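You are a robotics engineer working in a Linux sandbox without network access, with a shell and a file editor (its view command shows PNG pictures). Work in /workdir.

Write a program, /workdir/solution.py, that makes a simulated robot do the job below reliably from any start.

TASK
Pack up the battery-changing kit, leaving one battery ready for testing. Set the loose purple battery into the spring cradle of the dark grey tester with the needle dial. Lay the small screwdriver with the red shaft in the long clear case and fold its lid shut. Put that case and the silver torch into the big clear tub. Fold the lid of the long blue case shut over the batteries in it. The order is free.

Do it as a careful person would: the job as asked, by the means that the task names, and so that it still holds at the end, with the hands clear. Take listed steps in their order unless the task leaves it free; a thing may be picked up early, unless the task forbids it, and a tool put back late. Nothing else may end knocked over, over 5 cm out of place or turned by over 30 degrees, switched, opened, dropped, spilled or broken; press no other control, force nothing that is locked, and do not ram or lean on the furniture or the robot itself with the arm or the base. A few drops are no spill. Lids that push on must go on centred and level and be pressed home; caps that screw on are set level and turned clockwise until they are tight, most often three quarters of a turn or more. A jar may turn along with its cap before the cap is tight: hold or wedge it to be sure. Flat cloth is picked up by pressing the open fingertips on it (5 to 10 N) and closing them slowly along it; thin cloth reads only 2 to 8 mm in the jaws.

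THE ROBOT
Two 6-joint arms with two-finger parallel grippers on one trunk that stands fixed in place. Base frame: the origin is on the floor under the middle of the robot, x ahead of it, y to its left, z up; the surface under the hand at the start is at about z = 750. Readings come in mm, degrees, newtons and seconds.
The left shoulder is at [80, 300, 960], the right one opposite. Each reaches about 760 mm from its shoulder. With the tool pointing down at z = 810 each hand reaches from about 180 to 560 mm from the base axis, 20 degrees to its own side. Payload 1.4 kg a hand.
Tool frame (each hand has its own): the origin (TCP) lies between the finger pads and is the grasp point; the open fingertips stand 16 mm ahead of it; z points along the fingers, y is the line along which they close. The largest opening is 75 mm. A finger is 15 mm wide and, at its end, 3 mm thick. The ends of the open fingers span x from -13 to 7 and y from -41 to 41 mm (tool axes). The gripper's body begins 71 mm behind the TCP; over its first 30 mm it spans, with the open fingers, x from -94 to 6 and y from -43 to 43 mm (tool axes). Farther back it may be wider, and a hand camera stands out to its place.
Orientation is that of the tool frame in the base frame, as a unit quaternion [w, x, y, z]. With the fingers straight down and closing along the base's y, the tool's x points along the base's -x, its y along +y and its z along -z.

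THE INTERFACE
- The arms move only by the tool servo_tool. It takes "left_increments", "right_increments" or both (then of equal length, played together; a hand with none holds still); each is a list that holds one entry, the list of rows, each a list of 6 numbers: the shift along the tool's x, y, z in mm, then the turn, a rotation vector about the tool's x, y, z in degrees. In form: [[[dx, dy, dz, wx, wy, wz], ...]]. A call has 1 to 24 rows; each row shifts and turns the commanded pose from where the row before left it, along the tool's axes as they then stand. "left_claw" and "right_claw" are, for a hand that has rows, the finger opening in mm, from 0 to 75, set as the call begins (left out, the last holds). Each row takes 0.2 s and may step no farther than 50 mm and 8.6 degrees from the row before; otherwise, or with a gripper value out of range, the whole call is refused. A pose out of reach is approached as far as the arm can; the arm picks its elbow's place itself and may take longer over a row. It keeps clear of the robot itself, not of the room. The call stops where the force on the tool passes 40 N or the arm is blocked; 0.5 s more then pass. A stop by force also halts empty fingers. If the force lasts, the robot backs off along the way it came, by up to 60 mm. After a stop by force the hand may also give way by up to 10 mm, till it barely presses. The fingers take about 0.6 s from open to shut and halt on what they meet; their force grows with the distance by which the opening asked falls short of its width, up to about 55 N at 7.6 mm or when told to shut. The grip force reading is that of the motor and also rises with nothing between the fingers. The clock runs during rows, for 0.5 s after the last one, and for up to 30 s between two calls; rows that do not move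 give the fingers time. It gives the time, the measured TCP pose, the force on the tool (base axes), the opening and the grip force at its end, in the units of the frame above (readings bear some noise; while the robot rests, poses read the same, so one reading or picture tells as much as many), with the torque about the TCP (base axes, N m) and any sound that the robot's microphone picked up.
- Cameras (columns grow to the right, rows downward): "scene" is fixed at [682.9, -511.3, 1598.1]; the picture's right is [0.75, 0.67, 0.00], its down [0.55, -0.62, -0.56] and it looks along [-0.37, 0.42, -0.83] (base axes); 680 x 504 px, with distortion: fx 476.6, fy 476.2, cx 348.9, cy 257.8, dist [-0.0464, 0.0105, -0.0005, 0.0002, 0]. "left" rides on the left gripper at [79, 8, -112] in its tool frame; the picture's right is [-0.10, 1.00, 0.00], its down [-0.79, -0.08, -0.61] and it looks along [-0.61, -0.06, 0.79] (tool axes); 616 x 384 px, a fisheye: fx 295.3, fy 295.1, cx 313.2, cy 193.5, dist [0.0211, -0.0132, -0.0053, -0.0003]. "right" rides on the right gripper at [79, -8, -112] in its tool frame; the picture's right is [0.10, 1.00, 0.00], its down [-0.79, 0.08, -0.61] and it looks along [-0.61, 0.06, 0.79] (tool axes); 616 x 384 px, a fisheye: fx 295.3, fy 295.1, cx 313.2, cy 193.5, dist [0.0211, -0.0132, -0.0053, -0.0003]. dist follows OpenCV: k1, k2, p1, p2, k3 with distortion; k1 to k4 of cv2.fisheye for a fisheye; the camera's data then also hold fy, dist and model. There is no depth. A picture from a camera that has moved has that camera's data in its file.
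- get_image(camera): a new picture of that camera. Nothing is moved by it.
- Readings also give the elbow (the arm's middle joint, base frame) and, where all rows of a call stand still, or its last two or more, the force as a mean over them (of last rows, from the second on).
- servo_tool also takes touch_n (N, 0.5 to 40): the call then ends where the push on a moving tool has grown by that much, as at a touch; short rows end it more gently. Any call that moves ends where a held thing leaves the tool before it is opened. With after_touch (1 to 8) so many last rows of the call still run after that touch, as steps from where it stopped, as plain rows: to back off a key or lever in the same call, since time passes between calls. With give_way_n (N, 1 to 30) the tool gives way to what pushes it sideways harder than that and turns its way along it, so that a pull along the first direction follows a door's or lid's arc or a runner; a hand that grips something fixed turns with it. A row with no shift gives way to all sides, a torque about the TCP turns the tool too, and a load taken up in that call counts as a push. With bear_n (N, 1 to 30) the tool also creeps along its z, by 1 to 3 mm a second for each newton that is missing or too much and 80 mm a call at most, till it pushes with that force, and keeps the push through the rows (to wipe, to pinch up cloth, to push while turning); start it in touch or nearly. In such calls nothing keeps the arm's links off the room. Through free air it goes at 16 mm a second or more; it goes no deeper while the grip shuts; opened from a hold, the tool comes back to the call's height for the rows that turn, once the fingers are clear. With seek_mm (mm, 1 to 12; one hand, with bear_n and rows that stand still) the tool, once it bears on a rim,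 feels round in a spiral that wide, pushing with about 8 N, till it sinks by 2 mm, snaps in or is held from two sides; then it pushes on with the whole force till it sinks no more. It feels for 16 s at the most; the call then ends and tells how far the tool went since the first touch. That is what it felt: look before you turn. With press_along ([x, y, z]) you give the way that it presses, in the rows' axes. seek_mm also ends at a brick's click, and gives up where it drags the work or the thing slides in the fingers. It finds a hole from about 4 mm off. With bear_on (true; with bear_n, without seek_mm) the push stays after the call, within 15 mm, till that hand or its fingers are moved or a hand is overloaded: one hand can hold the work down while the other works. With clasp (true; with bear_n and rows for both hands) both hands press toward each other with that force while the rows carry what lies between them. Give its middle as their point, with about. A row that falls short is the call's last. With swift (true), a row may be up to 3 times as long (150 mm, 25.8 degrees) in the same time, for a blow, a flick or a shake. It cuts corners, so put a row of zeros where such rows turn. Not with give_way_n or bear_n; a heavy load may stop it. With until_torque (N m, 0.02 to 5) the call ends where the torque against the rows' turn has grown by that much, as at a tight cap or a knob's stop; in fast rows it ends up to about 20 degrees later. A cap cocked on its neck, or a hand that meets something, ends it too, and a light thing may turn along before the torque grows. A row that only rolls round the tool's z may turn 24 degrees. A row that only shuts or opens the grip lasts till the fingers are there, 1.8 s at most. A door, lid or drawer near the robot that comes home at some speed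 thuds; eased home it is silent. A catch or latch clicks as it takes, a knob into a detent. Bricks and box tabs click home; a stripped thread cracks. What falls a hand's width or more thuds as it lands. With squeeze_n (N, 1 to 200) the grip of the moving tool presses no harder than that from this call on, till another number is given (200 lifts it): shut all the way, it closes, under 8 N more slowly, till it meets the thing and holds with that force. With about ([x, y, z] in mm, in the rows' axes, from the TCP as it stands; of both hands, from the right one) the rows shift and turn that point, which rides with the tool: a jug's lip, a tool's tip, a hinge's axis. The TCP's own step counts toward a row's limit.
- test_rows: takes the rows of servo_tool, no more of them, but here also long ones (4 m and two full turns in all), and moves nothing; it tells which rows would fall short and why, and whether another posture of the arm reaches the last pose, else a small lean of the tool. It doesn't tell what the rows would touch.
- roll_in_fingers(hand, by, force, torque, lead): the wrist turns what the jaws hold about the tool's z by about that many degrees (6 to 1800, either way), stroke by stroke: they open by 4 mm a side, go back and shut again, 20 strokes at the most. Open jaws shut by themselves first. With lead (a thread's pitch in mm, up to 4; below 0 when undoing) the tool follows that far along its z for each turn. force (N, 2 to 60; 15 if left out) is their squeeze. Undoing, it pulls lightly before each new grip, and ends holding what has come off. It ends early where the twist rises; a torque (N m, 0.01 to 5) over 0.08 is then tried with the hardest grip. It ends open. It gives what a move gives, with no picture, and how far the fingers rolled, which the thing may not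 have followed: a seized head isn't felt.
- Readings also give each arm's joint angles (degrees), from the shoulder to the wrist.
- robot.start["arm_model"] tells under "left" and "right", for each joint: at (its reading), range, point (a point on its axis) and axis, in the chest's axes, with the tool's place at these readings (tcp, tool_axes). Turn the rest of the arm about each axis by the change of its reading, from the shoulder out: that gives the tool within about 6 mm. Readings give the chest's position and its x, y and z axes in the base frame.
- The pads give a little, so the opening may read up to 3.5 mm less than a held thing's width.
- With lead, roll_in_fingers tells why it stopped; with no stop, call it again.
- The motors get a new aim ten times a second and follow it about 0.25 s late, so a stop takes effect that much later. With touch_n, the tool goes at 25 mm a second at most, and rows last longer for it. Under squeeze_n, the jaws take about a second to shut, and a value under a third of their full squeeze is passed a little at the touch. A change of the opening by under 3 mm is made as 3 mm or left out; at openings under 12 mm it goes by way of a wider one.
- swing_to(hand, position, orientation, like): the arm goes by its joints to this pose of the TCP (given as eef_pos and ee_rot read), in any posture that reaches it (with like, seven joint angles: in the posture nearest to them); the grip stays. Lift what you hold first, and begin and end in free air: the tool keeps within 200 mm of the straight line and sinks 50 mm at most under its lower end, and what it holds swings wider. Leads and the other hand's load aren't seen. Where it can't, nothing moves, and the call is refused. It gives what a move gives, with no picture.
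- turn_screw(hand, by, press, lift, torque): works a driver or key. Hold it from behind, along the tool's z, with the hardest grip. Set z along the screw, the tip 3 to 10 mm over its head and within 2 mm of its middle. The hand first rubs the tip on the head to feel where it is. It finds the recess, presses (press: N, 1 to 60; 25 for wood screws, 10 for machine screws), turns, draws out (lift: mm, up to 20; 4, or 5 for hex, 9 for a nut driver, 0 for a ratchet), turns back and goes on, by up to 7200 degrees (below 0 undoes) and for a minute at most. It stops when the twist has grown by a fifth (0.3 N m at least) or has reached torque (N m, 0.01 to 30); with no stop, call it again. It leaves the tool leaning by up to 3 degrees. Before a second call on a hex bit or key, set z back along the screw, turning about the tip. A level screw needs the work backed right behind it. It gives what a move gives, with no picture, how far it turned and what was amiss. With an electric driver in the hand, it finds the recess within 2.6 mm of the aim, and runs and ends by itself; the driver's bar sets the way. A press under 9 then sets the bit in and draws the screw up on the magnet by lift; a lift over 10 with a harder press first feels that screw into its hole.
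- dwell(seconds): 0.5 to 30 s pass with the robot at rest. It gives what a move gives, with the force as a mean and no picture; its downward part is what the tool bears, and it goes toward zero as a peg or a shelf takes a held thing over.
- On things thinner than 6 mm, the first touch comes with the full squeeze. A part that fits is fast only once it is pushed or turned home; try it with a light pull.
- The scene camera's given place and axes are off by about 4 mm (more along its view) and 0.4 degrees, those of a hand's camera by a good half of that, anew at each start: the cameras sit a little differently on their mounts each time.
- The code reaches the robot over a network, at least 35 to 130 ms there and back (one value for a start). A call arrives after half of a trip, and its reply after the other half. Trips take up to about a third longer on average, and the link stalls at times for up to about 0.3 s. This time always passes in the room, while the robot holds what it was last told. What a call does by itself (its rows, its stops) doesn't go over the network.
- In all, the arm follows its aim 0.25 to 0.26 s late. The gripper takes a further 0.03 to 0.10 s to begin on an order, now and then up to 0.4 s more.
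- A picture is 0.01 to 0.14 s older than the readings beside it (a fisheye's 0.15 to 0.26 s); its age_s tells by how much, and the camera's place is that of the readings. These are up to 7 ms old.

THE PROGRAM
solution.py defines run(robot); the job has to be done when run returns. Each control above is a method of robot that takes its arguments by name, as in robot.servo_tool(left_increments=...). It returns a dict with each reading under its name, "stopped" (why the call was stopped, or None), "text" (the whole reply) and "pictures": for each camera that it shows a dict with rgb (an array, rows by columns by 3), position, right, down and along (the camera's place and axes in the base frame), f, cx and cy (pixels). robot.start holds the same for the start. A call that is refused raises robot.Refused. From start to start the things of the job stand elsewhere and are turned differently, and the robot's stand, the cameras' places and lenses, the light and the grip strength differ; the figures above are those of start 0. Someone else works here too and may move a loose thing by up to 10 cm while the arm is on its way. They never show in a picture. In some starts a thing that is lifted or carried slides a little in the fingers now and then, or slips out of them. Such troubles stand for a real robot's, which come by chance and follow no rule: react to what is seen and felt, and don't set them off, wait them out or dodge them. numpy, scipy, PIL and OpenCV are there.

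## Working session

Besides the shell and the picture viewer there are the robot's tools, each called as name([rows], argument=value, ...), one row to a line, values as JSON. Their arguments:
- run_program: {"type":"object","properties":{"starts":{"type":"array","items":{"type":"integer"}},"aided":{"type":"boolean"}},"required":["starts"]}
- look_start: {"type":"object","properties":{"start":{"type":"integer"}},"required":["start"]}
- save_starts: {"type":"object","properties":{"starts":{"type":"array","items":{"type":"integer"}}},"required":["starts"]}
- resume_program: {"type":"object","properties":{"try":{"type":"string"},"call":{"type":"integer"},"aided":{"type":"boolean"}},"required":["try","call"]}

Start 0 reads:
t: 0.0
left_eef_pos: [397.9, 297.7, 886.2]
left_ee_rot: [0.003, 0.004, 1.0, -0.003]
left_contact_force: [0.1, -0.2, 0.0]
left_moment: [0.0, -0.02, -0.01]
left_finger_gap: 74.9
left_gripper_force: 0.0
left_joint angles: [0.2, 26.6, 0.0, 93.1, 60.0, 89.6, -0.2]
left_elbow: [197.7, 299.1, 1195.8]
right_eef_pos: [399.5, -299.6, 885.2]
right_ee_rot: [0.006, -0.001, 1.0, 0.004]
right_contact_force: [0.3, -0.3, -0.1]
right_moment: [0.0, 0.02, 0.0]
right_finger_gap: 74.9
right_gripper_force: 0.0
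right_joint angles: [-0.1, 26.7, 0.0, 93.3, 59.4, 89.6, -0.2]
right_elbow: [198.0, -300.0, 1196.0]
chest position: [0.2, -0.0, 960.0]
chest axes: [[1.0, 0.0, 0.0], [0.0, 1.0, 0.0], [0.0, 0.0, 1.0]]
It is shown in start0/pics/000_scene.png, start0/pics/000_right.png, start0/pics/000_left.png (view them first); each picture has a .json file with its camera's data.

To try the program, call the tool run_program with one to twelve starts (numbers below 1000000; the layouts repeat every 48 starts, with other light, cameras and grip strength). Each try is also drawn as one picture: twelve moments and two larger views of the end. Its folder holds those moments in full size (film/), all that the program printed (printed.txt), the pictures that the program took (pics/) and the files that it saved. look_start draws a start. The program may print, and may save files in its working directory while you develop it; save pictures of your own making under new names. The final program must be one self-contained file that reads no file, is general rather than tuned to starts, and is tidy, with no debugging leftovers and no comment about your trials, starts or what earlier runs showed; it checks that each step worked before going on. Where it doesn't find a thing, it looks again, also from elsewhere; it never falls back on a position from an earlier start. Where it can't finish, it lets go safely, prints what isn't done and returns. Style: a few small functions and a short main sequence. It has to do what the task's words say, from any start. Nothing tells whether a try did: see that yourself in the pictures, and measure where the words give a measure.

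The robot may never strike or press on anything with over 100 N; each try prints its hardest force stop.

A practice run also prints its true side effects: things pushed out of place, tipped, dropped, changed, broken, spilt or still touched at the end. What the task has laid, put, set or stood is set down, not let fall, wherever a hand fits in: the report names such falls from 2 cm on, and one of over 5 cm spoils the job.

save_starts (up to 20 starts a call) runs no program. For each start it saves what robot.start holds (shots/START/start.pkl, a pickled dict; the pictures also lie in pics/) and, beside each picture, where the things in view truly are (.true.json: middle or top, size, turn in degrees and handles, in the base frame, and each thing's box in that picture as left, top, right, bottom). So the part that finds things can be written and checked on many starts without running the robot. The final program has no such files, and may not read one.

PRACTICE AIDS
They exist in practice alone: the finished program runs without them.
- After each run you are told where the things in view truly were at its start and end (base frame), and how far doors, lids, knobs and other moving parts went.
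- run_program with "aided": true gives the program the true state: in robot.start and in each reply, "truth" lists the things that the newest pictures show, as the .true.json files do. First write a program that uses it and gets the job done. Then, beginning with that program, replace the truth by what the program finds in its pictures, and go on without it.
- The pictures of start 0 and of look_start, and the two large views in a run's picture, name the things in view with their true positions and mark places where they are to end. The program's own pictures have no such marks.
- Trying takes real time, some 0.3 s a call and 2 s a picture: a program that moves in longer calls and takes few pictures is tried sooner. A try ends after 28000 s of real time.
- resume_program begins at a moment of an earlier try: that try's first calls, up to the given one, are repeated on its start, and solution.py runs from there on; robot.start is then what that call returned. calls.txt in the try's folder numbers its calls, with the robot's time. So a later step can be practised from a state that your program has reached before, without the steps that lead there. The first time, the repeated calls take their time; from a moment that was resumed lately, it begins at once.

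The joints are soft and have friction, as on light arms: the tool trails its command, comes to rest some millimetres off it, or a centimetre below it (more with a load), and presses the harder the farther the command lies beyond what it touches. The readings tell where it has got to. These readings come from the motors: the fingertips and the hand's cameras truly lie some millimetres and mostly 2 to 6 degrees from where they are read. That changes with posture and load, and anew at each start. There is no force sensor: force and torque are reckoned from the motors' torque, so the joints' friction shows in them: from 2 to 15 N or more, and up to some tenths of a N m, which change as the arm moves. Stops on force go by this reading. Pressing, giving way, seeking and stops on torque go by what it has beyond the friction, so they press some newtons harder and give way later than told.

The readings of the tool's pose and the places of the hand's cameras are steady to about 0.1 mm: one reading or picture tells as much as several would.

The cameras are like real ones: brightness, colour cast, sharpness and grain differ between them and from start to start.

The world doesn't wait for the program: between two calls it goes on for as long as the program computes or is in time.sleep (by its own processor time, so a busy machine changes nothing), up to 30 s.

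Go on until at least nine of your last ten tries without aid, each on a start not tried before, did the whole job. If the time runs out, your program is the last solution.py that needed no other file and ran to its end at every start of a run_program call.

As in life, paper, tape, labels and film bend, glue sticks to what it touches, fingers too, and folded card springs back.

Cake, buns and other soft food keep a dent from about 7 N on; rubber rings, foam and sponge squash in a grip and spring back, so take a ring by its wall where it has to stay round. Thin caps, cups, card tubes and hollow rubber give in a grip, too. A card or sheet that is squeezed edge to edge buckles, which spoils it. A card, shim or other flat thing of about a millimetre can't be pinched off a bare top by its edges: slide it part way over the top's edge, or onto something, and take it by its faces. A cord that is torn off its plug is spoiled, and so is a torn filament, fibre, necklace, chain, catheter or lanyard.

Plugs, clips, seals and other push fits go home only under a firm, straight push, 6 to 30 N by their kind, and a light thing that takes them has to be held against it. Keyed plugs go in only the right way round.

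```bash
cd /workdir; ls -laR . | head -50; cat start0/pics/*.json; nproc; free -g; python3 -c "import cv2, scipy, numpy; print(cv2.__version__, scipy.__version__, numpy.__version__)"; pip list 2>/dev/null
```

```text
.:
total 16
drwxr-xr-x  4 agent agent 4096 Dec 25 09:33 .
drwxr-xr-x 22 root  root  4096 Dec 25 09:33 ..
drwxr-xr-x  2 agent agent 4096 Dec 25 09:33 pics
drwxr-xr-x  3 agent agent 4096 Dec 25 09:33 start0

./pics:
total 8
drwxr-xr-x 2 agent agent 4096 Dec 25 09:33 .
drwxr-xr-x 4 agent agent 4096 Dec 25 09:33 ..

./start0:
total 12
drwxr-xr-x 3 agent agent 4096 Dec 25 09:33 .
drwxr-xr-x 4 agent agent 4096 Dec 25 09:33 ..
drwxr-xr-x 2 agent agent 4096 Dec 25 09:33 pics

./start0/pics:
total 1060
drwxr-xr-x 2 agent agent   4096 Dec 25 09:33 .
drwxr-xr-x 3 agent agent   4096 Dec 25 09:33 ..
-rw-r--r-- 1 agent agent    275 Jan  1  1970 000_left.json
-rw-r--r-- 1 agent agent 296586 Jan  1  1970 000_left.png
-rw-r--r-- 1 agent agent    272 Jan  1  1970 000_right.json
-rw-r--r-- 1 agent agent 289085 Jan  1  1970 000_right.png
-rw-r--r-- 1 agent agent    275 Jan  1  1970 000_scene.json
-rw-r--r-- 1 agent agent 473294 Jan  1  1970 000_scene.png
{"position": [317.9, 306.6, 998.9], "right": [0.1046, 0.9945, -0.0075], "down": [0.7832, -0.0778, 0.6168], "along": [0.6128, -0.0703, -0.7871], "f": 295.3, "cx": 313.2, "cy": 193.5, "fy": 295.1, "dist": [0.0211, -0.0132, -0.0053, -0.0003], "model": "fisheye", "age_s": 0.235}{"position": [319.3, -308.1, 996.3], "right": [-0.0993, 0.995, 0.0034], "down": [0.779, 0.0757, 0.6225], "along": [0.6191, 0.0646, -0.7826], "f": 295.3, "cx": 313.2, "cy": 193.5, "fy": 295.1, "dist": [0.0211, -0.0132, -0.0053, -0.0003], "model": "fisheye", "age_s": 0.192}{"position": [682.9, -511.3, 1598.1], "right": [0.7453, 0.6668, 0.0], "down": [0.5522,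 -0.6172, -0.5606], "along": [-0.3738, 0.4178, -0.8281], "f": 476.6, "cx": 348.9, "cy": 257.8, "fy": 476.2, "dist": [-0.0464, 0.0105, -0.0005, 0.0002, 0], "model": "radial", "age_s": 0.095}2
               total        used        free      shared  buff/cache   available
Mem:               3           0           3           0           0           3
Swap:              0           0           0
4.12.0 1.16.1 2.3.5
```

View /workdir/start0/pics/000_scene.png

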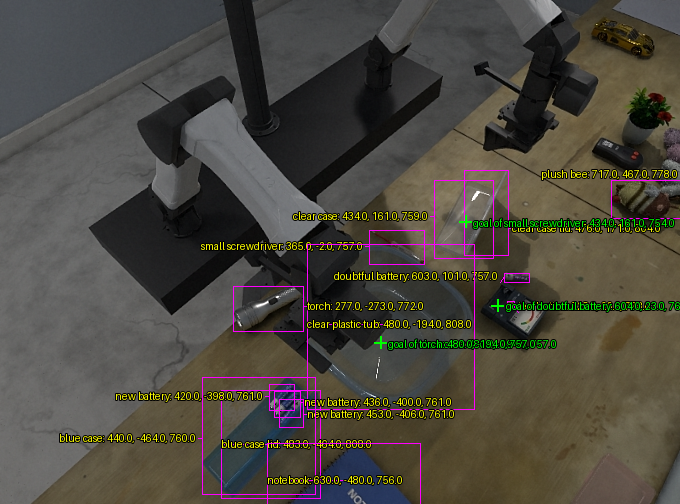

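View /workdir/start0/pics/000_right.png

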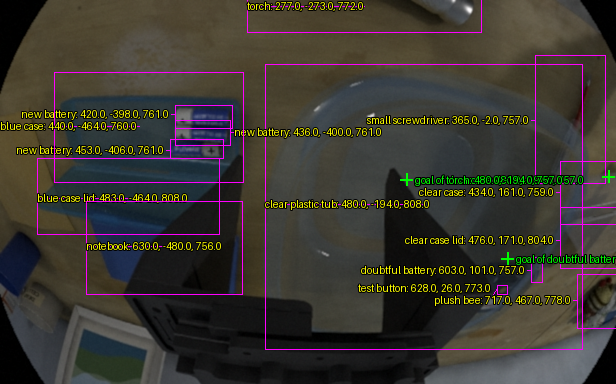

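View /workdir/start0/pics/000_left.png

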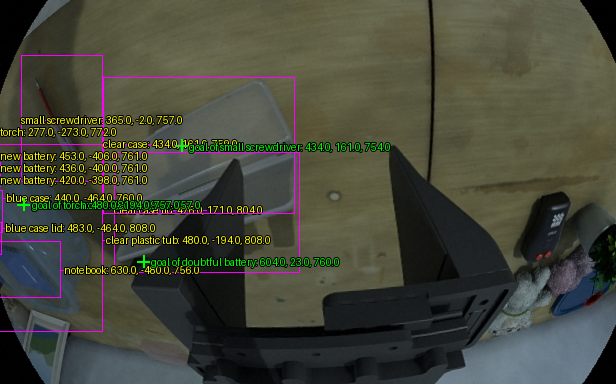

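save_starts(starts=[0,1,2,3,4,5,6,7,8,9,10,11,12,13,14,15,16,17,18,19])

```text
shots/0: start.pkl, pics/000_scene.true.json, pics/000_right.true.json, pics/000_left.true.json
shots/1: start.pkl, pics/000_scene.true.json, pics/000_right.true.json, pics/000_left.true.json
shots/2: start.pkl, pics/000_scene.true.json, pics/000_right.true.json, pics/000_left.true.json
shots/3: start.pkl, pics/000_scene.true.json, pics/000_right.true.json, pics/000_left.true.json
shots/4: start.pkl, pics/000_scene.true.json, pics/000_right.true.json, pics/000_left.true.json
shots/5: start.pkl, pics/000_scene.true.json, pics/000_right.true.json, pics/000_left.true.json
shots/6: start.pkl, pics/000_scene.true.json, pics/000_right.true.json, pics/000_left.true.json
shots/7: start.pkl, pics/000_scene.true.json, pics/000_right.true.json, pics/000_left.true.json
shots/8: start.pkl, pics/000_scene.true.json, pics/000_right.true.json, pics/000_left.true.json
shots/9: start.pkl, pics/000_scene.true.json, pics/000_right.true.json, pics/000_left.true.json
shots/10: start.pkl, pics/000_scene.true.json, pics/000_right.true.json, pics/000_left.true.json
shots/11: start.pkl, pics/000_scene.true.json, pics/000_right.true.json, pics/000_left.true.json
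shots/12: start.pkl, pics/000_scene.true.json, pics/000_right.true.json, pics/000_left.true.json
shots/13: start.pkl, pics/000_scene.true.json, pics/000_right.true.json, pics/000_left.true.json
shots/14: start.pkl, pics/000_scene.true.json, pics/000_right.true.json, pics/000_left.true.json
shots/15: start.pkl, pics/000_scene.true.json, pics/000_right.true.json, pics/000_left.true.json
shots/16: start.pkl, pics/000_scene.true.json, pics/000_right.true.json, pics/000_left.true.json
shots/17: start.pkl, pics/000_scene.true.json, pics/000_right.true.json, pics/000_left.true.json
shots/18: start.pkl, pics/000_scene.true.json, pics/000_right.true.json, pics/000_left.true.json
shots/19: start.pkl, pics/000_scene.true.json, pics/000_right.true.json, pics/000_left.true.json
```

```bash
cd /workdir; ls shots/0 shots/0/pics; cat shots/0/pics/000_scene.true.json; python3 -c "
import pickle
d=pickle.load(open('shots/0/start.pkl','rb'))
for k,v in d.items():
    if k=='pictures':
        for c,p in v.items(): print(c,{a:(b if a!='rgb' else b.shape) for a,b in p.items()})
    else: print(k,repr(v))
"; python3 --version; which gcc g++ cc; python3 -c "import torch"; python3 -c "import matplotlib"; python3 -c "import sklearn"; python3 -c "import mujoco"
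```

```text
shots/0:
pics
start.pkl

shots/0/pics:
000_left.json
000_left.png
000_left.true.json
000_right.json
000_right.png
000_right.true.json
000_scene.json
000_scene.png
000_scene.true.json
{"time_s": 0.0, "things": [{"name": "doubtful battery", "centre": [603.0, 101.0, 757.0], "size": [50.0, 14.0, 14.0], "yaw": -147.0, "tilt": 0, "foot_top_z": [750.0, 764.0], "box": [504, 273, 529, 282]}, {"name": "tester cradle", "top": [604.0, 23.0, 760.0], "size": [52.0, 16.0], "yaw": -90.0}, {"name": "small screwdriver", "centre": [365.0, -2.0, 757.0], "size": [140.0, 14.0, 14.0], "yaw": -176.0, "tilt": 0, "foot_top_z": [750.0, 764.0], "box": [369, 230, 424, 264]}, {"name": "clear case", "top": [434.0, 161.0, 754.0], "size": [204.0, 60.0], "yaw": -77.0}, {"name": "clear case lid", "centre": [476.0, 171.0, 804.0], "handles": [[476.0, 171.0, 841.0]], "moves": "turns", "axis": [-0.23, 0.97, 0.0], "pivot": [468.0, 169.0, 769.0], "now": 95.0, "shut_open": [0.0, 95.0], "box": [464, 170, 508, 255]}, {"name": "clear case", "centre": [434.0, 161.0, 759.0], "size": [212.0, 68.0, 19.0], "yaw": -77.0, "tilt": 0, "foot_top_z": [750.0, 769.0], "box": [434, 180, 493, 258]}, {"name": "clear plastic tub", "centre": [480.0, -194.0, 808.0], "size": [269.0, 279.0, 116.0], "yaw": -90.0, "tilt": 0, "foot_top_z": [750.0, 866.0], "box": [307, 244, 474, 409]}, {"name": "torch", "centre": [277.0, -273.0, 772.0], "size": [167.0, 44.0, 44.0], "yaw": -105.0, "tilt": 0, "foot_top_z": [750.0, 794.0], "handles": [[282.0, -250.0, 768.0]], "box": [233, 286, 303, 331]}, {"name": "blue case lid", "centre": [483.0, -464.0, 808.0], "handles": [[480.0, -464.0, 849.0]], "moves": "turns", "axis": [0.0, 1.0, 0.0], "pivot": [478.0, -464.0, 770.0], "now": 90.0, "shut_open": [0.0, 95.0], "box": [221, 390, 320, 498]}, {"name":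 "new battery", "centre": [420.0, -398.0, 761.0], "size": [50.0, 14.0, 14.0], "yaw": -88.0, "tilt": 7, "foot_top_z": [753.0, 769.0], "box": [269, 384, 294, 410]}, {"name": "new battery", "centre": [436.0, -400.0, 761.0], "size": [50.0, 14.0, 14.0], "yaw": -91.0, "tilt": 7, "foot_top_z": [753.0, 769.0], "box": [274, 391, 300, 417]}, {"name": "new battery", "centre": [453.0, -406.0, 761.0], "size": [50.0, 14.0, 14.0], "yaw": 94.0, "tilt": 7, "foot_top_z": [753.0, 769.0], "box": [279, 399, 303, 427]}, {"name": "blue case", "centre": [440.0, -464.0, 760.0], "size": [200.0, 74.0, 20.0], "yaw": -90.0, "tilt": 0, "foot_top_z": [750.0, 770.0], "box": [202, 377, 315, 494]}, {"name": "notebook", "centre": [630.0, -480.0, 756.0], "size": [155.0, 210.0, 13.0], "yaw": -6.0, "tilt": 0, "foot_top_z": [750.0, 763.0], "box": [267, 443, 420, 523]}, {"name": "test button", "centre": [628.0, 26.0, 773.0], "handles": [[628.0, 26.0, 777.0]], "moves": "slides", "axis": [0.0, 0.0, -1.0], "now": -0.0, "shut_open": [0.0, 3.0], "box": [507, 301, 514, 308]}, {"name": "plush bee", "centre": [717.0, 467.0, 778.0], "corners": [[773.0, 486.0, 777.0], [662.0, 489.0, 759.0], [665.0, 440.0, 761.0], [756.0, 443.0, 775.0]], "top_z": 814.0, "box": [611, 180, 687, 218]}]}stopped None
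text 't: 0.0\nleft_eef_pos: [397.9, 297.7, 886.2]\nleft_ee_rot: [0.003, 0.004, 1.0, -0.003]\nleft_contact_force: [0.1, -0.2, 0.0]\nleft_moment: [0.0, -0.02, -0.01]\nleft_finger_gap: 74.9\nleft_gripper_force: 0.0\nleft_joint angles: [0.2, 26.6, 0.0, 93.1, 60.0, 89.6, -0.2]\nleft_elbow: [197.7, 299.1, 1195.8]\nright_eef_pos: [399.5, -299.6, 885.2]\nright_ee_rot: [0.006, -0.001, 1.0, 0.004]\nright_contact_force: [0.3, -0.3, -0.1]\nright_moment: [0.0, 0.02, 0.0]\nright_finger_gap: 74.9\nright_gripper_force: 0.0\nright_joint angles: [-0.1, 26.7, 0.0, 93.3, 59.4, 89.6, -0.2]\nright_elbow: [198.0, -300.0, 1196.0]\nchest position: [0.2, -0.0, 960.0]\nchest axes: [[1.0, 0.0, 0.0], [0.0, 1.0, 0.0], [0.0, 0.0, 1.0]]'
t 0.0
left_eef_pos [397.9, 297.7, 886.2]
left_ee_rot [0.003, 0.004, 1.0, -0.003]
left_contact_force [0.1, -0.2, 0.0]
left_moment [0.0, -0.02, -0.01]
left_finger_gap 74.9
left_gripper_force 0.0
left_joint angles [0.2, 26.6, 0.0, 93.1, 60.0, 89.6, -0.2]
left_elbow [197.7, 299.1, 1195.8]
right_eef_pos [399.5, -299.6, 885.2]
right_ee_rot [0.006, -0.001, 1.0, 0.004]
right_contact_force [0.3, -0.3, -0.1]
right_moment [0.0, 0.02, 0.0]
right_finger_gap 74.9
right_gripper_force 0.0
right_joint angles [-0.1, 26.7, 0.0, 93.3, 59.4, 89.6, -0.2]
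right_elbow [198.0, -300.0, 1196.0]
chest position [0.2, -0.0, 960.0]
chest axes [[1.0, 0.0, 0.0], [0.0, 1.0, 0.0], [0.0, 0.0, 1.0]]
scene {'position': array([ 682.9, -511.3, 1598.1]), 'right': array([0.7453, 0.6668, 0.    ]), 'down': array([ 0.5522, -0.6172, -0.5606]), 'along': array([-0.3738,  0.4178, -0.8281]), 'f': 476.6, 'cx': 348.9, 'cy': 257.8, 'fy': 476.2, 'dist': array([-0.0464,  0.0105, -0.0005,  0.0002,  0.    ]), 'model': 'radial', 'age_s': 0.095, 'rgb': (504, 680, 3)}
right {'position': array([ 319.3, -308.1,  996.3]), 'right': array([-0.0993,  0.995 ,  0.0034]), 'down': array([0.779 , 0.0757, 0.6225]), 'along': array([ 0.6191,  0.0646, -0.7826]), 'f': 295.3, 'cx': 313.2, 'cy': 193.5, 'fy': 295.1, 'dist': array([ 0.0211, -0.0132, -0.0053, -0.0003]), 'model': 'fisheye', 'age_s': 0.192, 'rgb': (384, 616, 3)}
left {'position': array([317.9, 306.6, 998.9]), 'right': array([ 0.1046,  0.9945, -0.0075]), 'down': array([ 0.7832, -0.0778,  0.6168]), 'along': array([ 0.6128, -0.0703, -0.7871]), 'f': 295.3, 'cx': 313.2, 'cy': 193.5, 'fy': 295.1, 'dist': array([ 0.0211, -0.0132, -0.0053, -0.0003]), 'model': 'fisheye', 'age_s': 0.235, 'rgb': (384, 616, 3)}
arm_model {'left': {'at': [0.22, 26.65, 0.0, 93.06, 60.04, 89.62, -0.19], 'range': [[-148.0, 173.0], [-88.0, 118.0], [0.0, 0.0], [2.0, 175.0], [-88.0, 88.0], [2.0, 178.0], [-118.0, 118.0]], 'point': [[60.0, 300.0, -40.9], [80.0, 299.9, 0.0], [80.0, 299.9, 0.0], [198.4, 299.4, 236.0], [440.9, 298.5, 166.7], [480.8, 298.4, 92.8], [441.4, 298.3, 57.4]], 'axis': [[0.0, 0.0, -1.0], [0.0038, 1.0, 0.0], [0.0, 0.0, 0.0], [0.0038, 1.0, 0.0], [0.0038, 1.0, 0.0], [1.0, -0.0038, 0.0045], [-0.0044, 0.0067, 1.0]], 'slides': [False, False, False, False, False, False, False], 'tcp': [398.0, 297.8, -73.8], 'tool_axes': [[-1.0, 0.0071,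 -0.0045], [0.0072, 1.0, -0.0066], [0.0044, -0.0067, -1.0]]}, 'right': {'at': [-0.09, 26.65, 0.0, 93.25, 59.4, 89.63, -0.2], 'range': [[-148.0, 173.0], [-88.0, 118.0], [0.0, 0.0], [2.0, 175.0], [-88.0, 88.0], [2.0, 178.0], [-118.0, 118.0]], 'point': [[60.0, -300.0, -40.9], [80.0, -300.0, 0.0], [80.0, -300.0, 0.0], [198.4, -300.2, 236.0], [440.7, -300.6, 165.8], [481.1, -300.6, 92.3], [442.0, -300.4, 56.5]], 'axis': [[0.0, 0.0, 1.0], [0.0015, 1.0, 0.0], [0.0, 0.0, 0.0], [0.0015, 1.0, 0.0], [0.0015, 1.0, 0.0], [-0.9999, 0.0015, -0.0121], [0.0121, 0.0064, -0.9999]], 'slides': [False, False, False, False, False, False, False], 'tcp': [399.6, -299.6, -75.0], 'tool_axes': [[-0.9999, -0.0019, -0.0121], [-0.002, 1.0, 0.0064], [0.0121, 0.0064, -0.9999]]}}
Python 3.13.15which: no gcc in (/usr/local/sbin:/usr/local/bin:/usr/sbin:/usr/bin:/sbin:/bin)
which: no g++ in (/usr/local/sbin:/usr/local/bin:/usr/sbin:/usr/bin:/sbin:/bin)
which: no cc in (/usr/local/sbin:/usr/local/bin:/usr/sbin:/usr/bin:/sbin:/bin)
Traceback (most recent call last):
  File "<string>", line 1, in <module>
    import torch
ModuleNotFoundError: No module named 'torch'
Traceback (most recent call last):
  File "<string>", line 1, in <module>
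    import matplotlib
ModuleNotFoundError: No module named 'matplotlib'
Traceback (most recent call last):
  File "<string>", line 1, in <module>
    import sklearn
ModuleNotFoundError: No module named 'sklearn'
```

save_starts(starts=[20,21,22,23,24,25,26,27,28,29,30,31,32,33,34,35,36,37,38,39])

```text
shots/20: start.pkl, pics/000_scene.true.json, pics/000_right.true.json, pics/000_left.true.json
shots/21: start.pkl, pics/000_scene.true.json, pics/000_right.true.json, pics/000_left.true.json
shots/22: start.pkl, pics/000_scene.true.json, pics/000_right.true.json, pics/000_left.true.json
shots/23: start.pkl, pics/000_scene.true.json, pics/000_right.true.json, pics/000_left.true.json
shots/24: start.pkl, pics/000_scene.true.json, pics/000_right.true.json, pics/000_left.true.json
shots/25: start.pkl, pics/000_scene.true.json, pics/000_right.true.json, pics/000_left.true.json
shots/26: start.pkl, pics/000_scene.true.json, pics/000_right.true.json, pics/000_left.true.json
shots/27: start.pkl, pics/000_scene.true.json, pics/000_right.true.json, pics/000_left.true.json
shots/28: start.pkl, pics/000_scene.true.json, pics/000_right.true.json, pics/000_left.true.json
shots/29: start.pkl, pics/000_scene.true.json, pics/000_right.true.json, pics/000_left.true.json
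shots/30: start.pkl, pics/000_scene.true.json, pics/000_right.true.json, pics/000_left.true.json
shots/31: start.pkl, pics/000_scene.true.json, pics/000_right.true.json, pics/000_left.true.json
shots/32: start.pkl, pics/000_scene.true.json, pics/000_right.true.json, pics/000_left.true.json
shots/33: start.pkl, pics/000_scene.true.json, pics/000_right.true.json, pics/000_left.true.json
shots/34: start.pkl, pics/000_scene.true.json, pics/000_right.true.json, pics/000_left.true.json
shots/35: start.pkl, pics/000_scene.true.json, pics/000_right.true.json, pics/000_left.true.json
shots/36: start.pkl, pics/000_scene.true.json, pics/000_right.true.json, pics/000_left.true.json
shots/37: start.pkl, pics/000_scene.true.json, pics/000_right.true.json, pics/000_left.true.json
shots/38: start.pkl, pics/000_scene.true.json, pics/000_right.true.json, pics/000_left.true.json
shots/39: start.pkl, pics/000_scene.true.json, pics/000_right.true.json, pics/000_left.true.json
```

save_starts(starts=[40,41,42,43,44,45,46,47,48,49,50,51,52,53,54,55,56,57,58,59])

```text
shots/40: start.pkl, pics/000_scene.true.json, pics/000_right.true.json, pics/000_left.true.json
shots/41: start.pkl, pics/000_scene.true.json, pics/000_right.true.json, pics/000_left.true.json
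shots/42: start.pkl, pics/000_scene.true.json, pics/000_right.true.json, pics/000_left.true.json
shots/43: start.pkl, pics/000_scene.true.json, pics/000_right.true.json, pics/000_left.true.json
shots/44: start.pkl, pics/000_scene.true.json, pics/000_right.true.json, pics/000_left.true.json
shots/45: start.pkl, pics/000_scene.true.json, pics/000_right.true.json, pics/000_left.true.json
shots/46: start.pkl, pics/000_scene.true.json, pics/000_right.true.json, pics/000_left.true.json
shots/47: start.pkl, pics/000_scene.true.json, pics/000_right.true.json, pics/000_left.true.json
shots/48: start.pkl, pics/000_scene.true.json, pics/000_right.true.json, pics/000_left.true.json
shots/49: start.pkl, pics/000_scene.true.json, pics/000_right.true.json, pics/000_left.true.json
shots/50: start.pkl, pics/000_scene.true.json, pics/000_right.true.json, pics/000_left.true.json
shots/51: start.pkl, pics/000_scene.true.json, pics/000_right.true.json, pics/000_left.true.json
shots/52: start.pkl, pics/000_scene.true.json, pics/000_right.true.json, pics/000_left.true.json
shots/53: start.pkl, pics/000_scene.true.json, pics/000_right.true.json, pics/000_left.true.json
shots/54: start.pkl, pics/000_scene.true.json, pics/000_right.true.json, pics/000_left.true.json
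shots/55: start.pkl, pics/000_scene.true.json, pics/000_right.true.json, pics/000_left.true.json
shots/56: start.pkl, pics/000_scene.true.json, pics/000_right.true.json, pics/000_left.true.json
shots/57: start.pkl, pics/000_scene.true.json, pics/000_right.true.json, pics/000_left.true.json
shots/58: start.pkl, pics/000_scene.true.json, pics/000_right.true.json, pics/000_left.true.json
shots/59: start.pkl, pics/000_scene.true.json, pics/000_right.true.json, pics/000_left.true.json
```

```bash
cd /workdir; mkdir -p v; cat > mont.py <<'E'
import sys, cv2, numpy as np
def mont(ims, cols, scale=1.0, labels=None):
    h=max(i.shape[0] for i in ims); w=max(i.shape[1] for i in ims)
    rows=(len(ims)+cols-1)//cols
    out=np.zeros((rows*h,cols*w,3),np.uint8)
    for k,i in enumerate(ims):
        i=i.copy()
        if labels: cv2.putText(i,str(labels[k]),(5,20),0,0.6,(0,255,255),1,cv2.LINE_AA)
        out[(k//cols)*h:(k//cols)*h+i.shape[0],(k%cols)*w:(k%cols)*w+i.shape[1]]=i
    if scale!=1: out=cv2.resize(out,None,fx=scale,fy=scale,interpolation=cv2.INTER_AREA if scale<1 else cv2.INTER_CUBIC)
    return out
E
python3 -c "
from mont import *
ims=[cv2.imread(f'shots/{s}/pics/000_scene.png') for s in range(6)]
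cv2.imwrite('v/m.png',mont(ims,3,1,list(range(6))))
"
```

```text
(no output)
```

View /workdir/v/m.png

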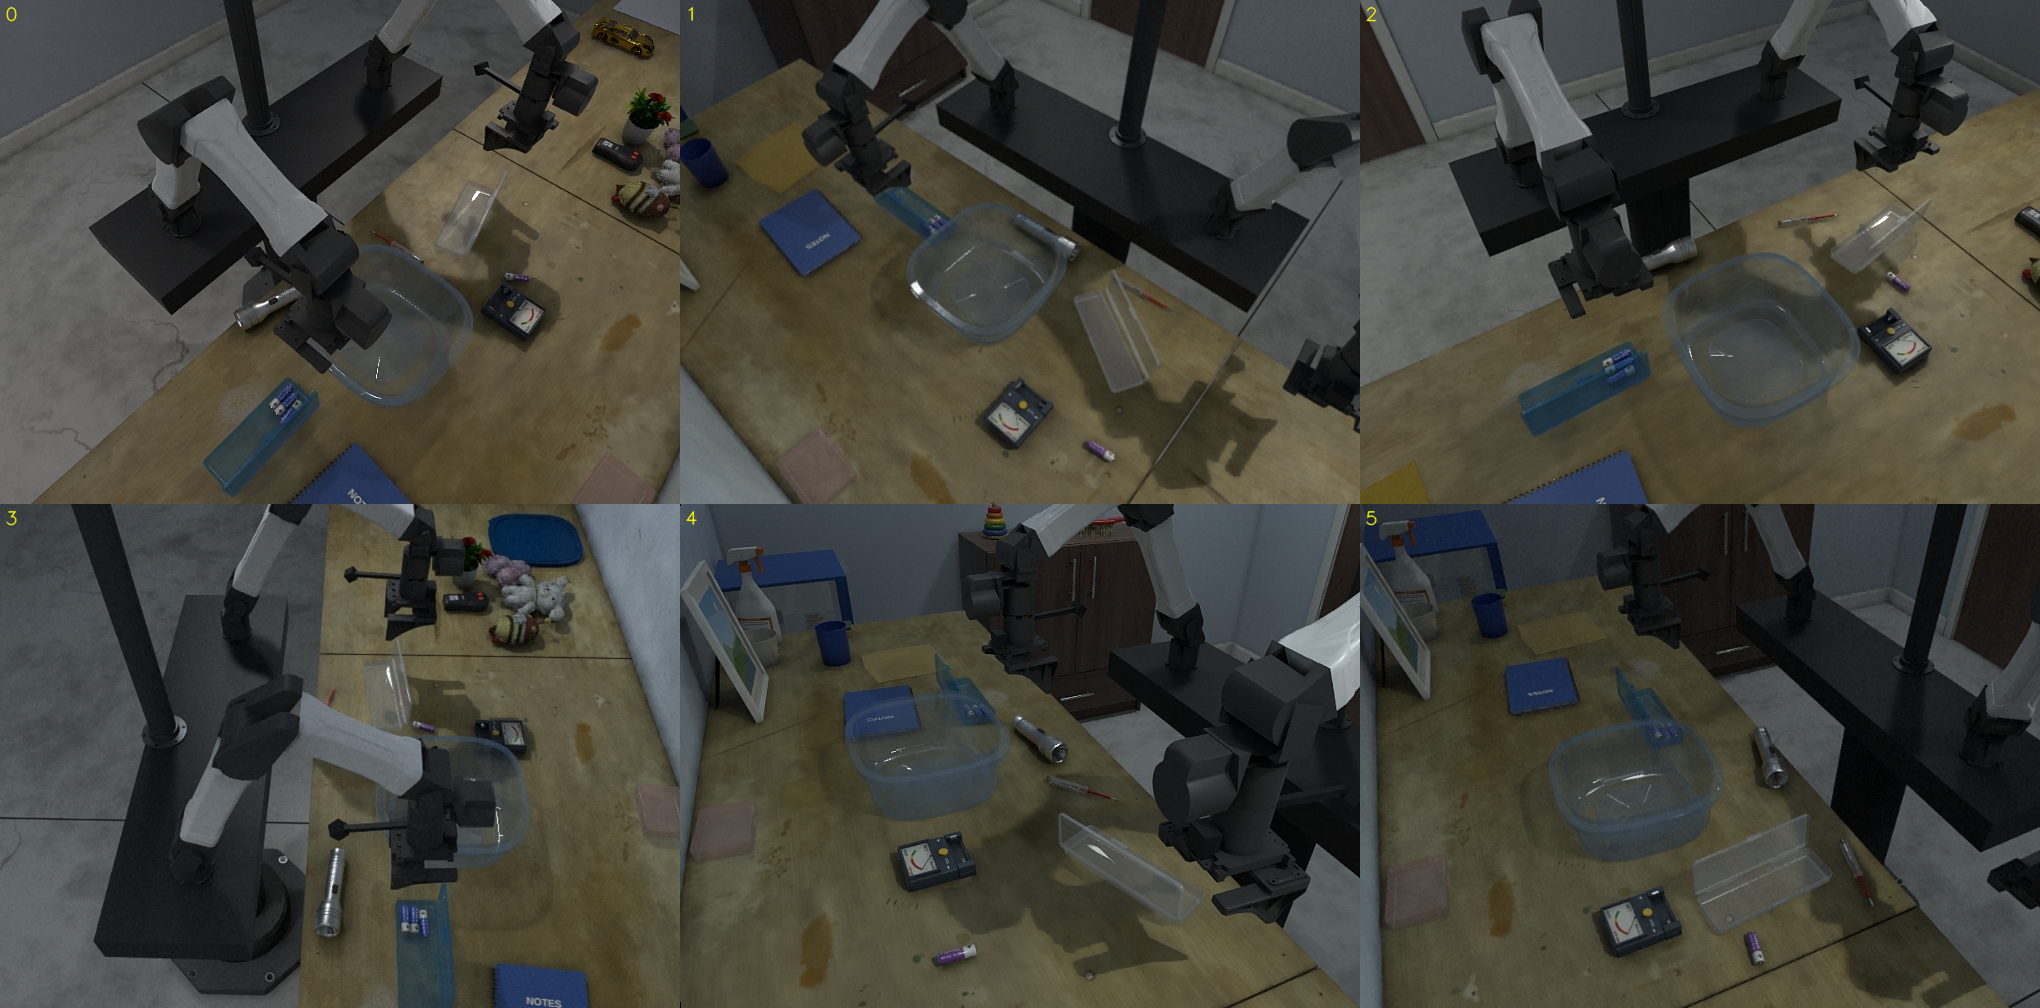

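```bash
cd /workdir; cat > tr.py <<'E'
import json, pickle, numpy as np
def truth(s):
    out={}
    for c in ('scene','left','right'):
        for t in json.load(open(f'shots/{s}/pics/000_{c}.true.json'))['things']:
            n=t['name']
            if n=='clear case' and 'top' in t: n='clear case in'
            if n=='new battery':
                out.setdefault('nb',{})[tuple(t['centre'])]=t; continue
            out[n]=t
    return out
def start(s): return pickle.load(open(f'shots/{s}/start.pkl','rb'))
E
python3 -c "
from tr import *
names=set()
for s in range(60):
    T=truth(s); names|=set(T)
    def f(n,k='centre'):
        if n not in T: return '      ----      '
        t=T[n]; c=t.get('centre',t.get('top')); return '%4d %4d %4d|'%(c[0],c[1],t.get('yaw',0))
    def l(n):
        if n not in T: return '--'
        t=T[n]; return '%3d'%t['now']
    print('%2d'%s,'bat',f('doubtful battery'),'cr',f('tester cradle'),'sd',f('small screwdriver'),'cc',f('clear case'),l('clear case lid'),'tub',f('clear plastic tub'),'to',f('torch'),'bc',f('blue case'),l('blue case lid'))
print(names)
"
```

```text
 0 bat  603  101 -147| cr  604   23  -90| sd  365   -2 -176| cc  434  161  -77|  95 tub  480 -194  -90| to  277 -273 -105| bc  440 -464  -90|  90
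 1 bat  548  366   98| cr  554  212  -90| sd  232  246   94| cc  366  250   58|  95 tub  430   -5  -90| to  250   -3   90| bc  390 -275  -90|  90
 2 bat  597  215 -172| cr  654  106  -90| sd  372  181   69| cc  487  257  -80|  95 tub  587 -113   88| to  314 -159   84| bc  490 -381  -90|  90
 3 bat  478  113  160| cr  604   80  -90| sd  264  170   74| cc  389  206  -84|  95 tub  507 -127   88| to  292 -289  -96| bc  440 -407  -90|  90
 4 bat  709  162  178| cr  654  -13  -90| sd  401  -96  129| cc  431  119  -68|  95 tub  642 -234    0| to  410 -276   98| bc  490 -500  -90|  90
 5 bat  556  414   77| cr  654  301  -90| sd  340  357   75| cc  492  329 -175|  95 tub  612   75   86| to  329   44   72| bc  490 -186  -90|  90
 6 bat  592  212  136| cr  604   50  -90| sd  266  118 -106| cc  380  154  -90|  95 tub  535 -150   -1| to  290 -203  -83| bc  440 -437  -90|  90
 7 bat  629  302  158| cr  604  184  -90| sd  294  148   82| cc  456  273  178|  95 tub  514  -20 -177| to  280 -140  113| bc  440 -303  -90|  90
 8 bat  607  369  -88| cr  554  148  -90| sd  354   98  175| cc  395  238   95|  95 tub  430  -69  -90| to  228  -56   73| bc  390 -339  -90|  90
 9 bat  515  384   61| cr  554  292  -90| sd  240  350   68| cc  368  351   79|  95 tub  516   71  176| to  212  110  -89| bc  390 -195  -90|  90
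10 bat  621  303 -149| cr  654   96  -90| sd  429  110  -83| cc  433  238 -177|  95 tub  530 -121  -90| to  330 -148 -109| bc  490 -391  -90|  90
11 bat  652  185    5| cr  604   13  -90| sd  305   -6   89| cc  479  126 -103|  95 tub  562 -192  173| to  284 -299  103| bc  440 -474  -90|  90
12 bat  454  373  -30| cr  604  191  -90| sd  284  277  -66| cc  466  207   30|  95 tub  480  -26  -90| to  290 -100   92| bc  440 -296  -90|  90
13 bat  600  284   47| cr  604   44  -90| sd  365  -58 -112| cc  425  129  -47|  95 tub  558 -163  180| to  354 -232  -73| bc  440 -443  -90|  90
14 bat  577  233  -52| cr  604   62  -90| sd  302   11 -124| cc  446  125 -116|  95 tub  549 -145 -179| to  304 -280   73| bc  440 -425  -90|  90
15 bat  583  297    1| cr  554   71  -90| sd  301  105  -69| cc  420  164  -90|  95 tub  498 -145 -177| to  240 -206  -90| bc  390 -416  -90|  90
16 bat  513  342  157| cr  604  121  -90| sd  301  151    9| cc  472  188   63|  95 tub  475  -99  175| to  290 -156  -90| bc  440 -366  -90|  90
17 bat  554  182   18| cr  604   68  -90| sd  297  208   97| cc  457   89 -170|  95 tub  480 -149  -90| to  275 -297   78| bc  440 -419  -90|  90
18 bat  506  205  -71| cr  604   39  -90| sd  310  131   88| cc  408  115  105|  95 tub  529 -180   96| to  275 -161  -93| bc  440 -448  -90|  90
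19 bat  392  428 -143| cr  554  316  -90| sd  214  214   69| cc  377  331  -10|  95 tub  427  119   88| to  240   39  -90| bc  390 -171  -90|  90
20 bat  698  322  108| cr  654  181  -90| sd  323  254  -86| cc  496  245   32|  95 tub  622  -41 -176| to  331 -112   93| bc  490 -306  -90|  90
21 bat  593  226  178| cr  554   86  -90| sd  347   59 -176| cc  413  172   15|  95 tub  418 -151  -90| to  237 -153   94| bc  390 -401  -90|  90
22 bat  523  213  121| cr  604   17  -90| sd  298   64  -87| cc  406   51  112|  95 tub  510 -213   90| to  322 -212  -96| bc  440 -470  -90|  90
23 bat  658  276 -110| cr  627  147  -90| sd  318  162  -75| cc  463  194  -47|  95 tub  503  -70  -90| to  315  -89  -89| bc  463 -340  -90|  90
24 bat  617  230 -114| cr  604   42  -90| sd  274   -5   82| cc  381  101  -88|  95 tub  511 -165   -2| to  282 -275  -76| bc  440 -445  -90|  90
25 bat  626  275 -116| cr  604   43  -90| sd  373  131 -179| cc  443   49  164|  95 tub  480 -174  -90| to  290 -234  -90| bc  440 -444  -90|  90
26 bat  669  305  122| cr  604  137  -90| sd  280  218   76| cc  457  224  -59|  95 tub  511  -94   91| to  267 -232  100| bc  440 -350  -90|  90
27 bat  514  227   97| cr  554   31  -90| sd  213  -31  108| cc  394  105  172|  95 tub  438 -181  -80| to  232 -309   83| bc  390 -456  -90|  90
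28 bat  571  310   11| cr  604  110  -90| sd  267   92  104| cc  436  246  132|  95 tub  496 -107 -173| to  283 -100  102| bc  440 -377  -90|  90
29 bat  623  347 -129| cr  554  253  -90| sd  216  244  108| cc  409  267   -3|  95 tub  424   26   90| to  240  -24  -90| bc  390 -234  -90|  90
30 bat  618  239 -132| cr  604  118  -90| sd  284  218 -108| cc  480  221   68|  95 tub  520  -93   -3| to  288 -215  126| bc  440 -369  -90|  90
31 bat  634  372 -139| cr  604  137  -90| sd  275  268  118| cc  479  223  -84|  95 tub  548  -81   83| to  290 -140  -90| bc  440 -350  -90|  90
32 bat  403  191   -2| cr  554   81  -90| sd  229  150  -70| cc  389  103    9|  95 tub  560 -130  -82| to  265 -218   -2| bc  390 -406  -90|  90
33 bat  586  215  107| cr  654   83  -90| sd  335  206   80| cc  480  108   10|  95 tub  537 -121  177| to  332 -265  -77| bc  490 -404  -90|  90
34 bat  586  380  166| cr  604  204  -90| sd  294  162 -111| cc  477  258  103|  95 tub  480  -13  -90| to  282  -41   93| bc  440 -283  -90|  90
35 bat  568  324  165| cr  554  116  -90| sd  237  135  101| cc  382  215  116|  95 tub  468 -108   95| to  249 -183 -110| bc  390 -371  -90|  90
36 bat  694  221   38| cr  604   88  -90| sd  285   51   60| cc  494  210 -107|  95 tub  480 -129  -90| to  300 -195  -91| bc  440 -399  -90|  90
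37 bat  646  253   75| cr  604   44  -90| sd  269  178 -112| cc  430  212  -85|  95 tub  588 -168   11| to  296 -146  -77| bc  440 -443  -90|  90
38 bat  669  171   56| cr  654   76  -90| sd  347  150  -89| cc  487  179 -177|  95 tub  581 -137  -95| to  344  -84  -68| bc  490 -411  -90|  90
39 bat  608  420  -50| cr  654  281  -90| sd  344  192   72| cc  458  386   30|  95 tub  575   66 -180| to  340    4  -90| bc  490 -206  -90|  90
40 bat  645  272  160| cr  654  138  -90| sd  336  139  -98| cc  483  171  -14|  95 tub  530  -63  -85| to  340 -139  -90| bc  490 -349  -90|  90
41 bat  601  218  141| cr  554   34  -90| sd  306  135  -87| cc  426  192 -101|  95 tub  429 -170    2| to  212 -186  -84| bc  390 -453  -90|  90
42 bat  694   57  -45| cr  654  -45  -90| sd  320  -86 -115| cc  544   68   69|  95 tub  598 -238    1| to  321 -425  100| bc  490 -532  -90|  90
43 bat  584  240   -5| cr  604  168  -90| sd  417  146  166| cc  401  297  176|  95 tub  490  -41   96| to  290 -109  -90| bc  440 -319  -90|  90
44 bat  644  367    1| cr  604  158  -90| sd  294   85 -124| cc  450  234  111|  95 tub  514  -63    3| to  275 -187   87| bc  440 -329  -90|  90
45 bat  653  196 -163| cr  604   84  -90| sd  346   63 -170| cc  431  205 -125|  95 tub  488 -109   -1| to  280 -252  -96| bc  440 -403  -90|  90
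46 bat  449  289 -167| cr  554  153  -90| sd  271  300 -145| cc  400  186    0|  95 tub  510  -52   81| to  304 -108  -84| bc  390 -334  -90|  90
47 bat  663  173  111| cr  604   61  -90| sd  295   43  120| cc  449  120 -125|  95 tub  544 -162   91| to  324 -303 -123| bc  440 -426  -90|  90
48 bat  603  101 -147| cr  604   23  -90| sd  365   -2 -176| cc  434  161  -77|  95 tub  480 -194  -90| to  277 -273 -105| bc  440 -464  -90|  90
49 bat  548  366   98| cr  554  212  -90| sd  232  246   94| cc  366  250   58|  95 tub  430   -5  -90| to  250   -3   90| bc  390 -275  -90|  90
50 bat  597  215 -172| cr  654  106  -90| sd  372  181   69| cc  487  257  -80|  95 tub  587 -113   88| to  314 -159   84| bc  490 -381  -90|  90
51 bat  478  113  160| cr  604   80  -90| sd  264  170   74| cc  389  206  -84|  95 tub  507 -127   88| to  292 -289  -96| bc  440 -407  -90|  90
52 bat  709  162  178| cr  654  -13  -90| sd  401  -96  129| cc  431  119  -68|  95 tub  642 -234    0| to  410 -276   98| bc  490 -500  -90|  90
53 bat  556  414   77| cr  654  301  -90| sd  340  357   75| cc  492  329 -175|  95 tub  612   75   86| to  329   44   72| bc  490 -186  -90|  90
54 bat  592  212  136| cr  604   50  -90| sd  266  118 -106| cc  380  154  -90|  95 tub  535 -150   -1| to  290 -203  -83| bc  440 -437  -90|  90
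55 bat  629  302  158| cr  604  184  -90| sd  294  148   82| cc  456  273  178|  95 tub  514  -20 -177| to  280 -140  113| bc  440 -303  -90|  90
56 bat  607  369  -88| cr  554  148  -90| sd  354   98  175| cc  395  238   95|  95 tub  430  -69  -90| to  228  -56   73| bc  390 -339  -90|  90
57 bat  515  384   61| cr  554  292  -90| sd  240  350   68| cc  368  351   79|  95 tub  516   71  176| to  212  110  -89| bc  390 -195  -90|  90
58 bat  621  303 -149| cr  654   96  -90| sd  429  110  -83| cc  433  238 -177|  95 tub  530 -121  -90| to  330 -148 -109| bc  490 -391  -90|  90
59 bat  652  185    5| cr  604   13  -90| sd  305   -6   89| cc  479  126 -103|  95 tub  562 -192  173| to  284 -299  103| bc  440 -474  -90|  90
{'doubtful battery', 'battery tester', 'notebook', 'forward button', 'clear case', 'torch', 'test button', 'clear plastic tub', 'plastic pot plant', 'reverse button', 'clear case lid', 'yellow duster', 'blue case', 'nb', 'tester cradle spring', 'tester cradle', 'small screwdriver', 'clear case in', 'plush bee', 'blue case lid', 'remote control'}
```

```bash
cd /workdir; python3 -c "
from tr import *
np.set_printoptions(precision=1,suppress=True,linewidth=200)
for s in range(0,60,3):
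    d=start(s); p=d['pictures']['scene']; T=truth(s)
    print(s,p['position'],np.round(p['along'],2).tolist(),p['f'],p['rgb'].shape,d['pictures']['left']['f'],d['pictures']['left']['rgb'].shape,d['left_eef_pos'],d['right_eef_pos'],T['doubtful battery']['foot_top_z'], T['clear case']['size'],T['clear plastic tub']['size'],T['torch']['size'],T['blue case']['size'])
"
```

```text
0 [ 682.9 -511.3 1598.1] [-0.37, 0.42, -0.83] 476.6 (504, 680, 3) 295.3 (384, 616, 3) [397.9, 297.7, 886.2] [399.5, -299.6, 885.2] [750.0, 764.0] [212.0, 68.0, 19.0] [269.0, 279.0, 116.0] [167.0, 44.0, 44.0] [200.0, 74.0, 20.0]
3 [ 326.1 -839.2 1841.1] [-0.0, 0.62, -0.79] 660.2 (504, 680, 3) 295.3 (384, 616, 3) [398.2, 303.1, 884.7] [394.1, -299.6, 884.2] [750.0, 764.0] [212.0, 68.0, 19.0] [269.0, 279.0, 116.0] [167.0, 44.0, 44.0] [200.0, 74.0, 20.0]
6 [ 866.7 -220.4 1608.1] [-0.53, 0.16, -0.83] 507.0 (504, 680, 3) 295.3 (384, 616, 3) [397.6, 297.8, 885.8] [399.5, -299.9, 884.1] [750.0, 764.0] [212.0, 68.0, 19.0] [269.0, 279.0, 116.0] [167.0, 44.0, 44.0] [200.0, 74.0, 20.0]
9 [ 654.9  755.9 1605.2] [-0.26, -0.64, -0.72] 549.2 (504, 680, 3) 295.3 (384, 616, 3) [209.3, 620.6, 891.3] [397.6, -301.3, 884.7] [750.0, 764.0] [212.0, 68.0, 19.0] [269.0, 279.0, 116.0] [167.0, 44.0, 44.0] [200.0, 74.0, 20.0]
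12 [ 790.1  758.6 1774.8] [-0.35, -0.58, -0.74] 660.2 (504, 680, 3) 295.3 (384, 616, 3) [393.9, 300.6, 890.6] [397.1, -299.7, 885.5] [750.0, 764.0] [212.0, 68.0, 19.0] [269.0, 279.0, 116.0] [167.0, 44.0, 44.0] [200.0, 74.0, 20.0]
15 [ 827.9 -548.4 1518.8] [-0.5, 0.48, -0.72] 511.3 (504, 680, 3) 295.3 (384, 616, 3) [397.7, 301.6, 887.4] [398.8, -299.5, 885.7] [750.0, 764.0] [212.0, 68.0, 19.0] [269.0, 279.0, 116.0] [167.0, 44.0, 44.0] [200.0, 74.0, 20.0]
18 [  586.9 -1085.4  2163.6] [-0.16, 0.59, -0.79] 660.2 (504, 680, 3) 295.3 (384, 616, 3) [397.2, 297.8, 886.0] [398.7, -300.3, 884.8] [750.0, 764.0] [212.0, 68.0, 19.0] [269.0, 279.0, 116.0] [167.0, 44.0, 44.0] [200.0, 74.0, 20.0]
21 [ 818.3 -377.8 1572.4] [-0.52, 0.35, -0.78] 503.4 (504, 680, 3) 295.3 (384, 616, 3) [397.9, 300.8, 886.3] [399.1, -299.2, 885.9] [750.0, 764.0] [212.0, 68.0, 19.0] [269.0, 279.0, 116.0] [167.0, 44.0, 44.0] [200.0, 74.0, 20.0]
24 [-297.1 -531.4 1346.5] [0.74, 0.48, -0.47] 582.3 (504, 680, 3) 295.3 (384, 616, 3) [397.1, 297.3, 887.1] [398.3, -300.7, 886.1] [750.0, 764.0] [212.0, 68.0, 19.0] [269.0, 279.0, 116.0] [167.0, 44.0, 44.0] [200.0, 74.0, 20.0]
27 [ 726.6 -465.2 1571.3] [-0.44, 0.38, -0.81] 495.1 (504, 680, 3) 295.3 (384, 616, 3) [398.1, 300.3, 885.6] [399.1, -302.5, 884.6] [750.0, 764.0] [212.0, 68.0, 19.0] [269.0, 279.0, 116.0] [167.0, 44.0, 44.0] [200.0, 74.0, 20.0]
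30 [ 588.1 -752.4 1870.8] [-0.2, 0.54, -0.82] 660.2 (504, 680, 3) 295.3 (384, 616, 3) [397.4, 300.2, 885.4] [399.2, -303.6, 884.7] [750.0, 764.0] [212.0, 68.0, 19.0] [269.0, 279.0, 116.0] [167.0, 44.0, 44.0] [200.0, 74.0, 20.0]
33 [ 728.3  320.7 1604.4] [-0.35, -0.43, -0.83] 458.2 (504, 680, 3) 295.3 (384, 616, 3) [395.9, 303.3, 887.8] [395.7, -300.9, 884.1] [750.0, 764.0] [212.0, 68.0, 19.0] [269.0, 279.0, 116.0] [167.0, 44.0, 44.0] [200.0, 74.0, 20.0]
36 [ 867.2 -239.4 1641.9] [-0.5, 0.23, -0.83] 505.7 (504, 680, 3) 295.3 (384, 616, 3) [398.1, 301.1, 885.4] [396.4, -300.0, 884.3] [750.0, 764.0] [212.0, 68.0, 19.0] [269.0, 279.0, 116.0] [167.0, 44.0, 44.0] [200.0, 74.0, 20.0]
39 [ 291.4  817.  1576.9] [0.13, -0.7, -0.7] 598.5 (504, 680, 3) 295.3 (384, 616, 3) [239.0, 606.0, 882.9] [397.8, -300.9, 885.6] [750.0, 764.0] [212.0, 68.0, 19.0] [269.0, 279.0, 116.0] [167.0, 44.0, 44.0] [200.0, 74.0, 20.0]
42 [ 775.8  506.  1455. ] [-0.35, -0.69, -0.64] 561.5 (504, 680, 3) 295.3 (384, 616, 3) [396.9, 300.6, 885.2] [397.4, -302.6, 884.5] [750.0, 764.0] [212.0, 68.0, 19.0] [269.0, 279.0, 116.0] [167.0, 44.0, 44.0] [200.0, 74.0, 20.0]
45 [ 715.4 -724.9 1877. ] [-0.28, 0.52, -0.81] 660.2 (504, 680, 3) 295.3 (384, 616, 3) [397.5, 297.3, 885.6] [393.9, -302.7, 884.8] [750.0, 764.0] [212.0, 68.0, 19.0] [269.0, 279.0, 116.0] [167.0, 44.0, 44.0] [200.0, 74.0, 20.0]
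48 [ 850.6 -151.8 1622.4] [-0.54, 0.04, -0.84] 543.2 (504, 680, 3) 295.3 (384, 616, 3) [397.9, 300.6, 886.5] [399.6, -299.6, 884.9] [750.0, 764.0] [212.0, 68.0, 19.0] [269.0, 279.0, 116.0] [167.0, 44.0, 44.0] [200.0, 74.0, 20.0]
51 [ 837.7 -690.7 1825.3] [-0.43, 0.46, -0.77] 660.2 (504, 680, 3) 295.3 (384, 616, 3) [398.1, 297.2, 885.1] [395.5, -299.6, 884.2] [750.0, 764.0] [212.0, 68.0, 19.0] [269.0, 279.0, 116.0] [167.0, 44.0, 44.0] [200.0, 74.0, 20.0]
54 [ 845.5  274.9 1554.4] [-0.5, -0.37, -0.78] 475.2 (504, 680, 3) 295.3 (384, 616, 3) [397.9, 300.6, 885.7] [399.5, -300.6, 884.6] [750.0, 764.0] [212.0, 68.0, 19.0] [269.0, 279.0, 116.0] [167.0, 44.0, 44.0] [200.0, 74.0, 20.0]
57 [ 791.1  523.2 1684.5] [-0.42, -0.43, -0.8] 536.3 (504, 680, 3) 295.3 (384, 616, 3) [209.4, 620.4, 891.5] [397.9, -300.3, 884.6] [750.0, 764.0] [212.0, 68.0, 19.0] [269.0, 279.0, 116.0] [167.0, 44.0, 44.0] [200.0, 74.0, 20.0]
```

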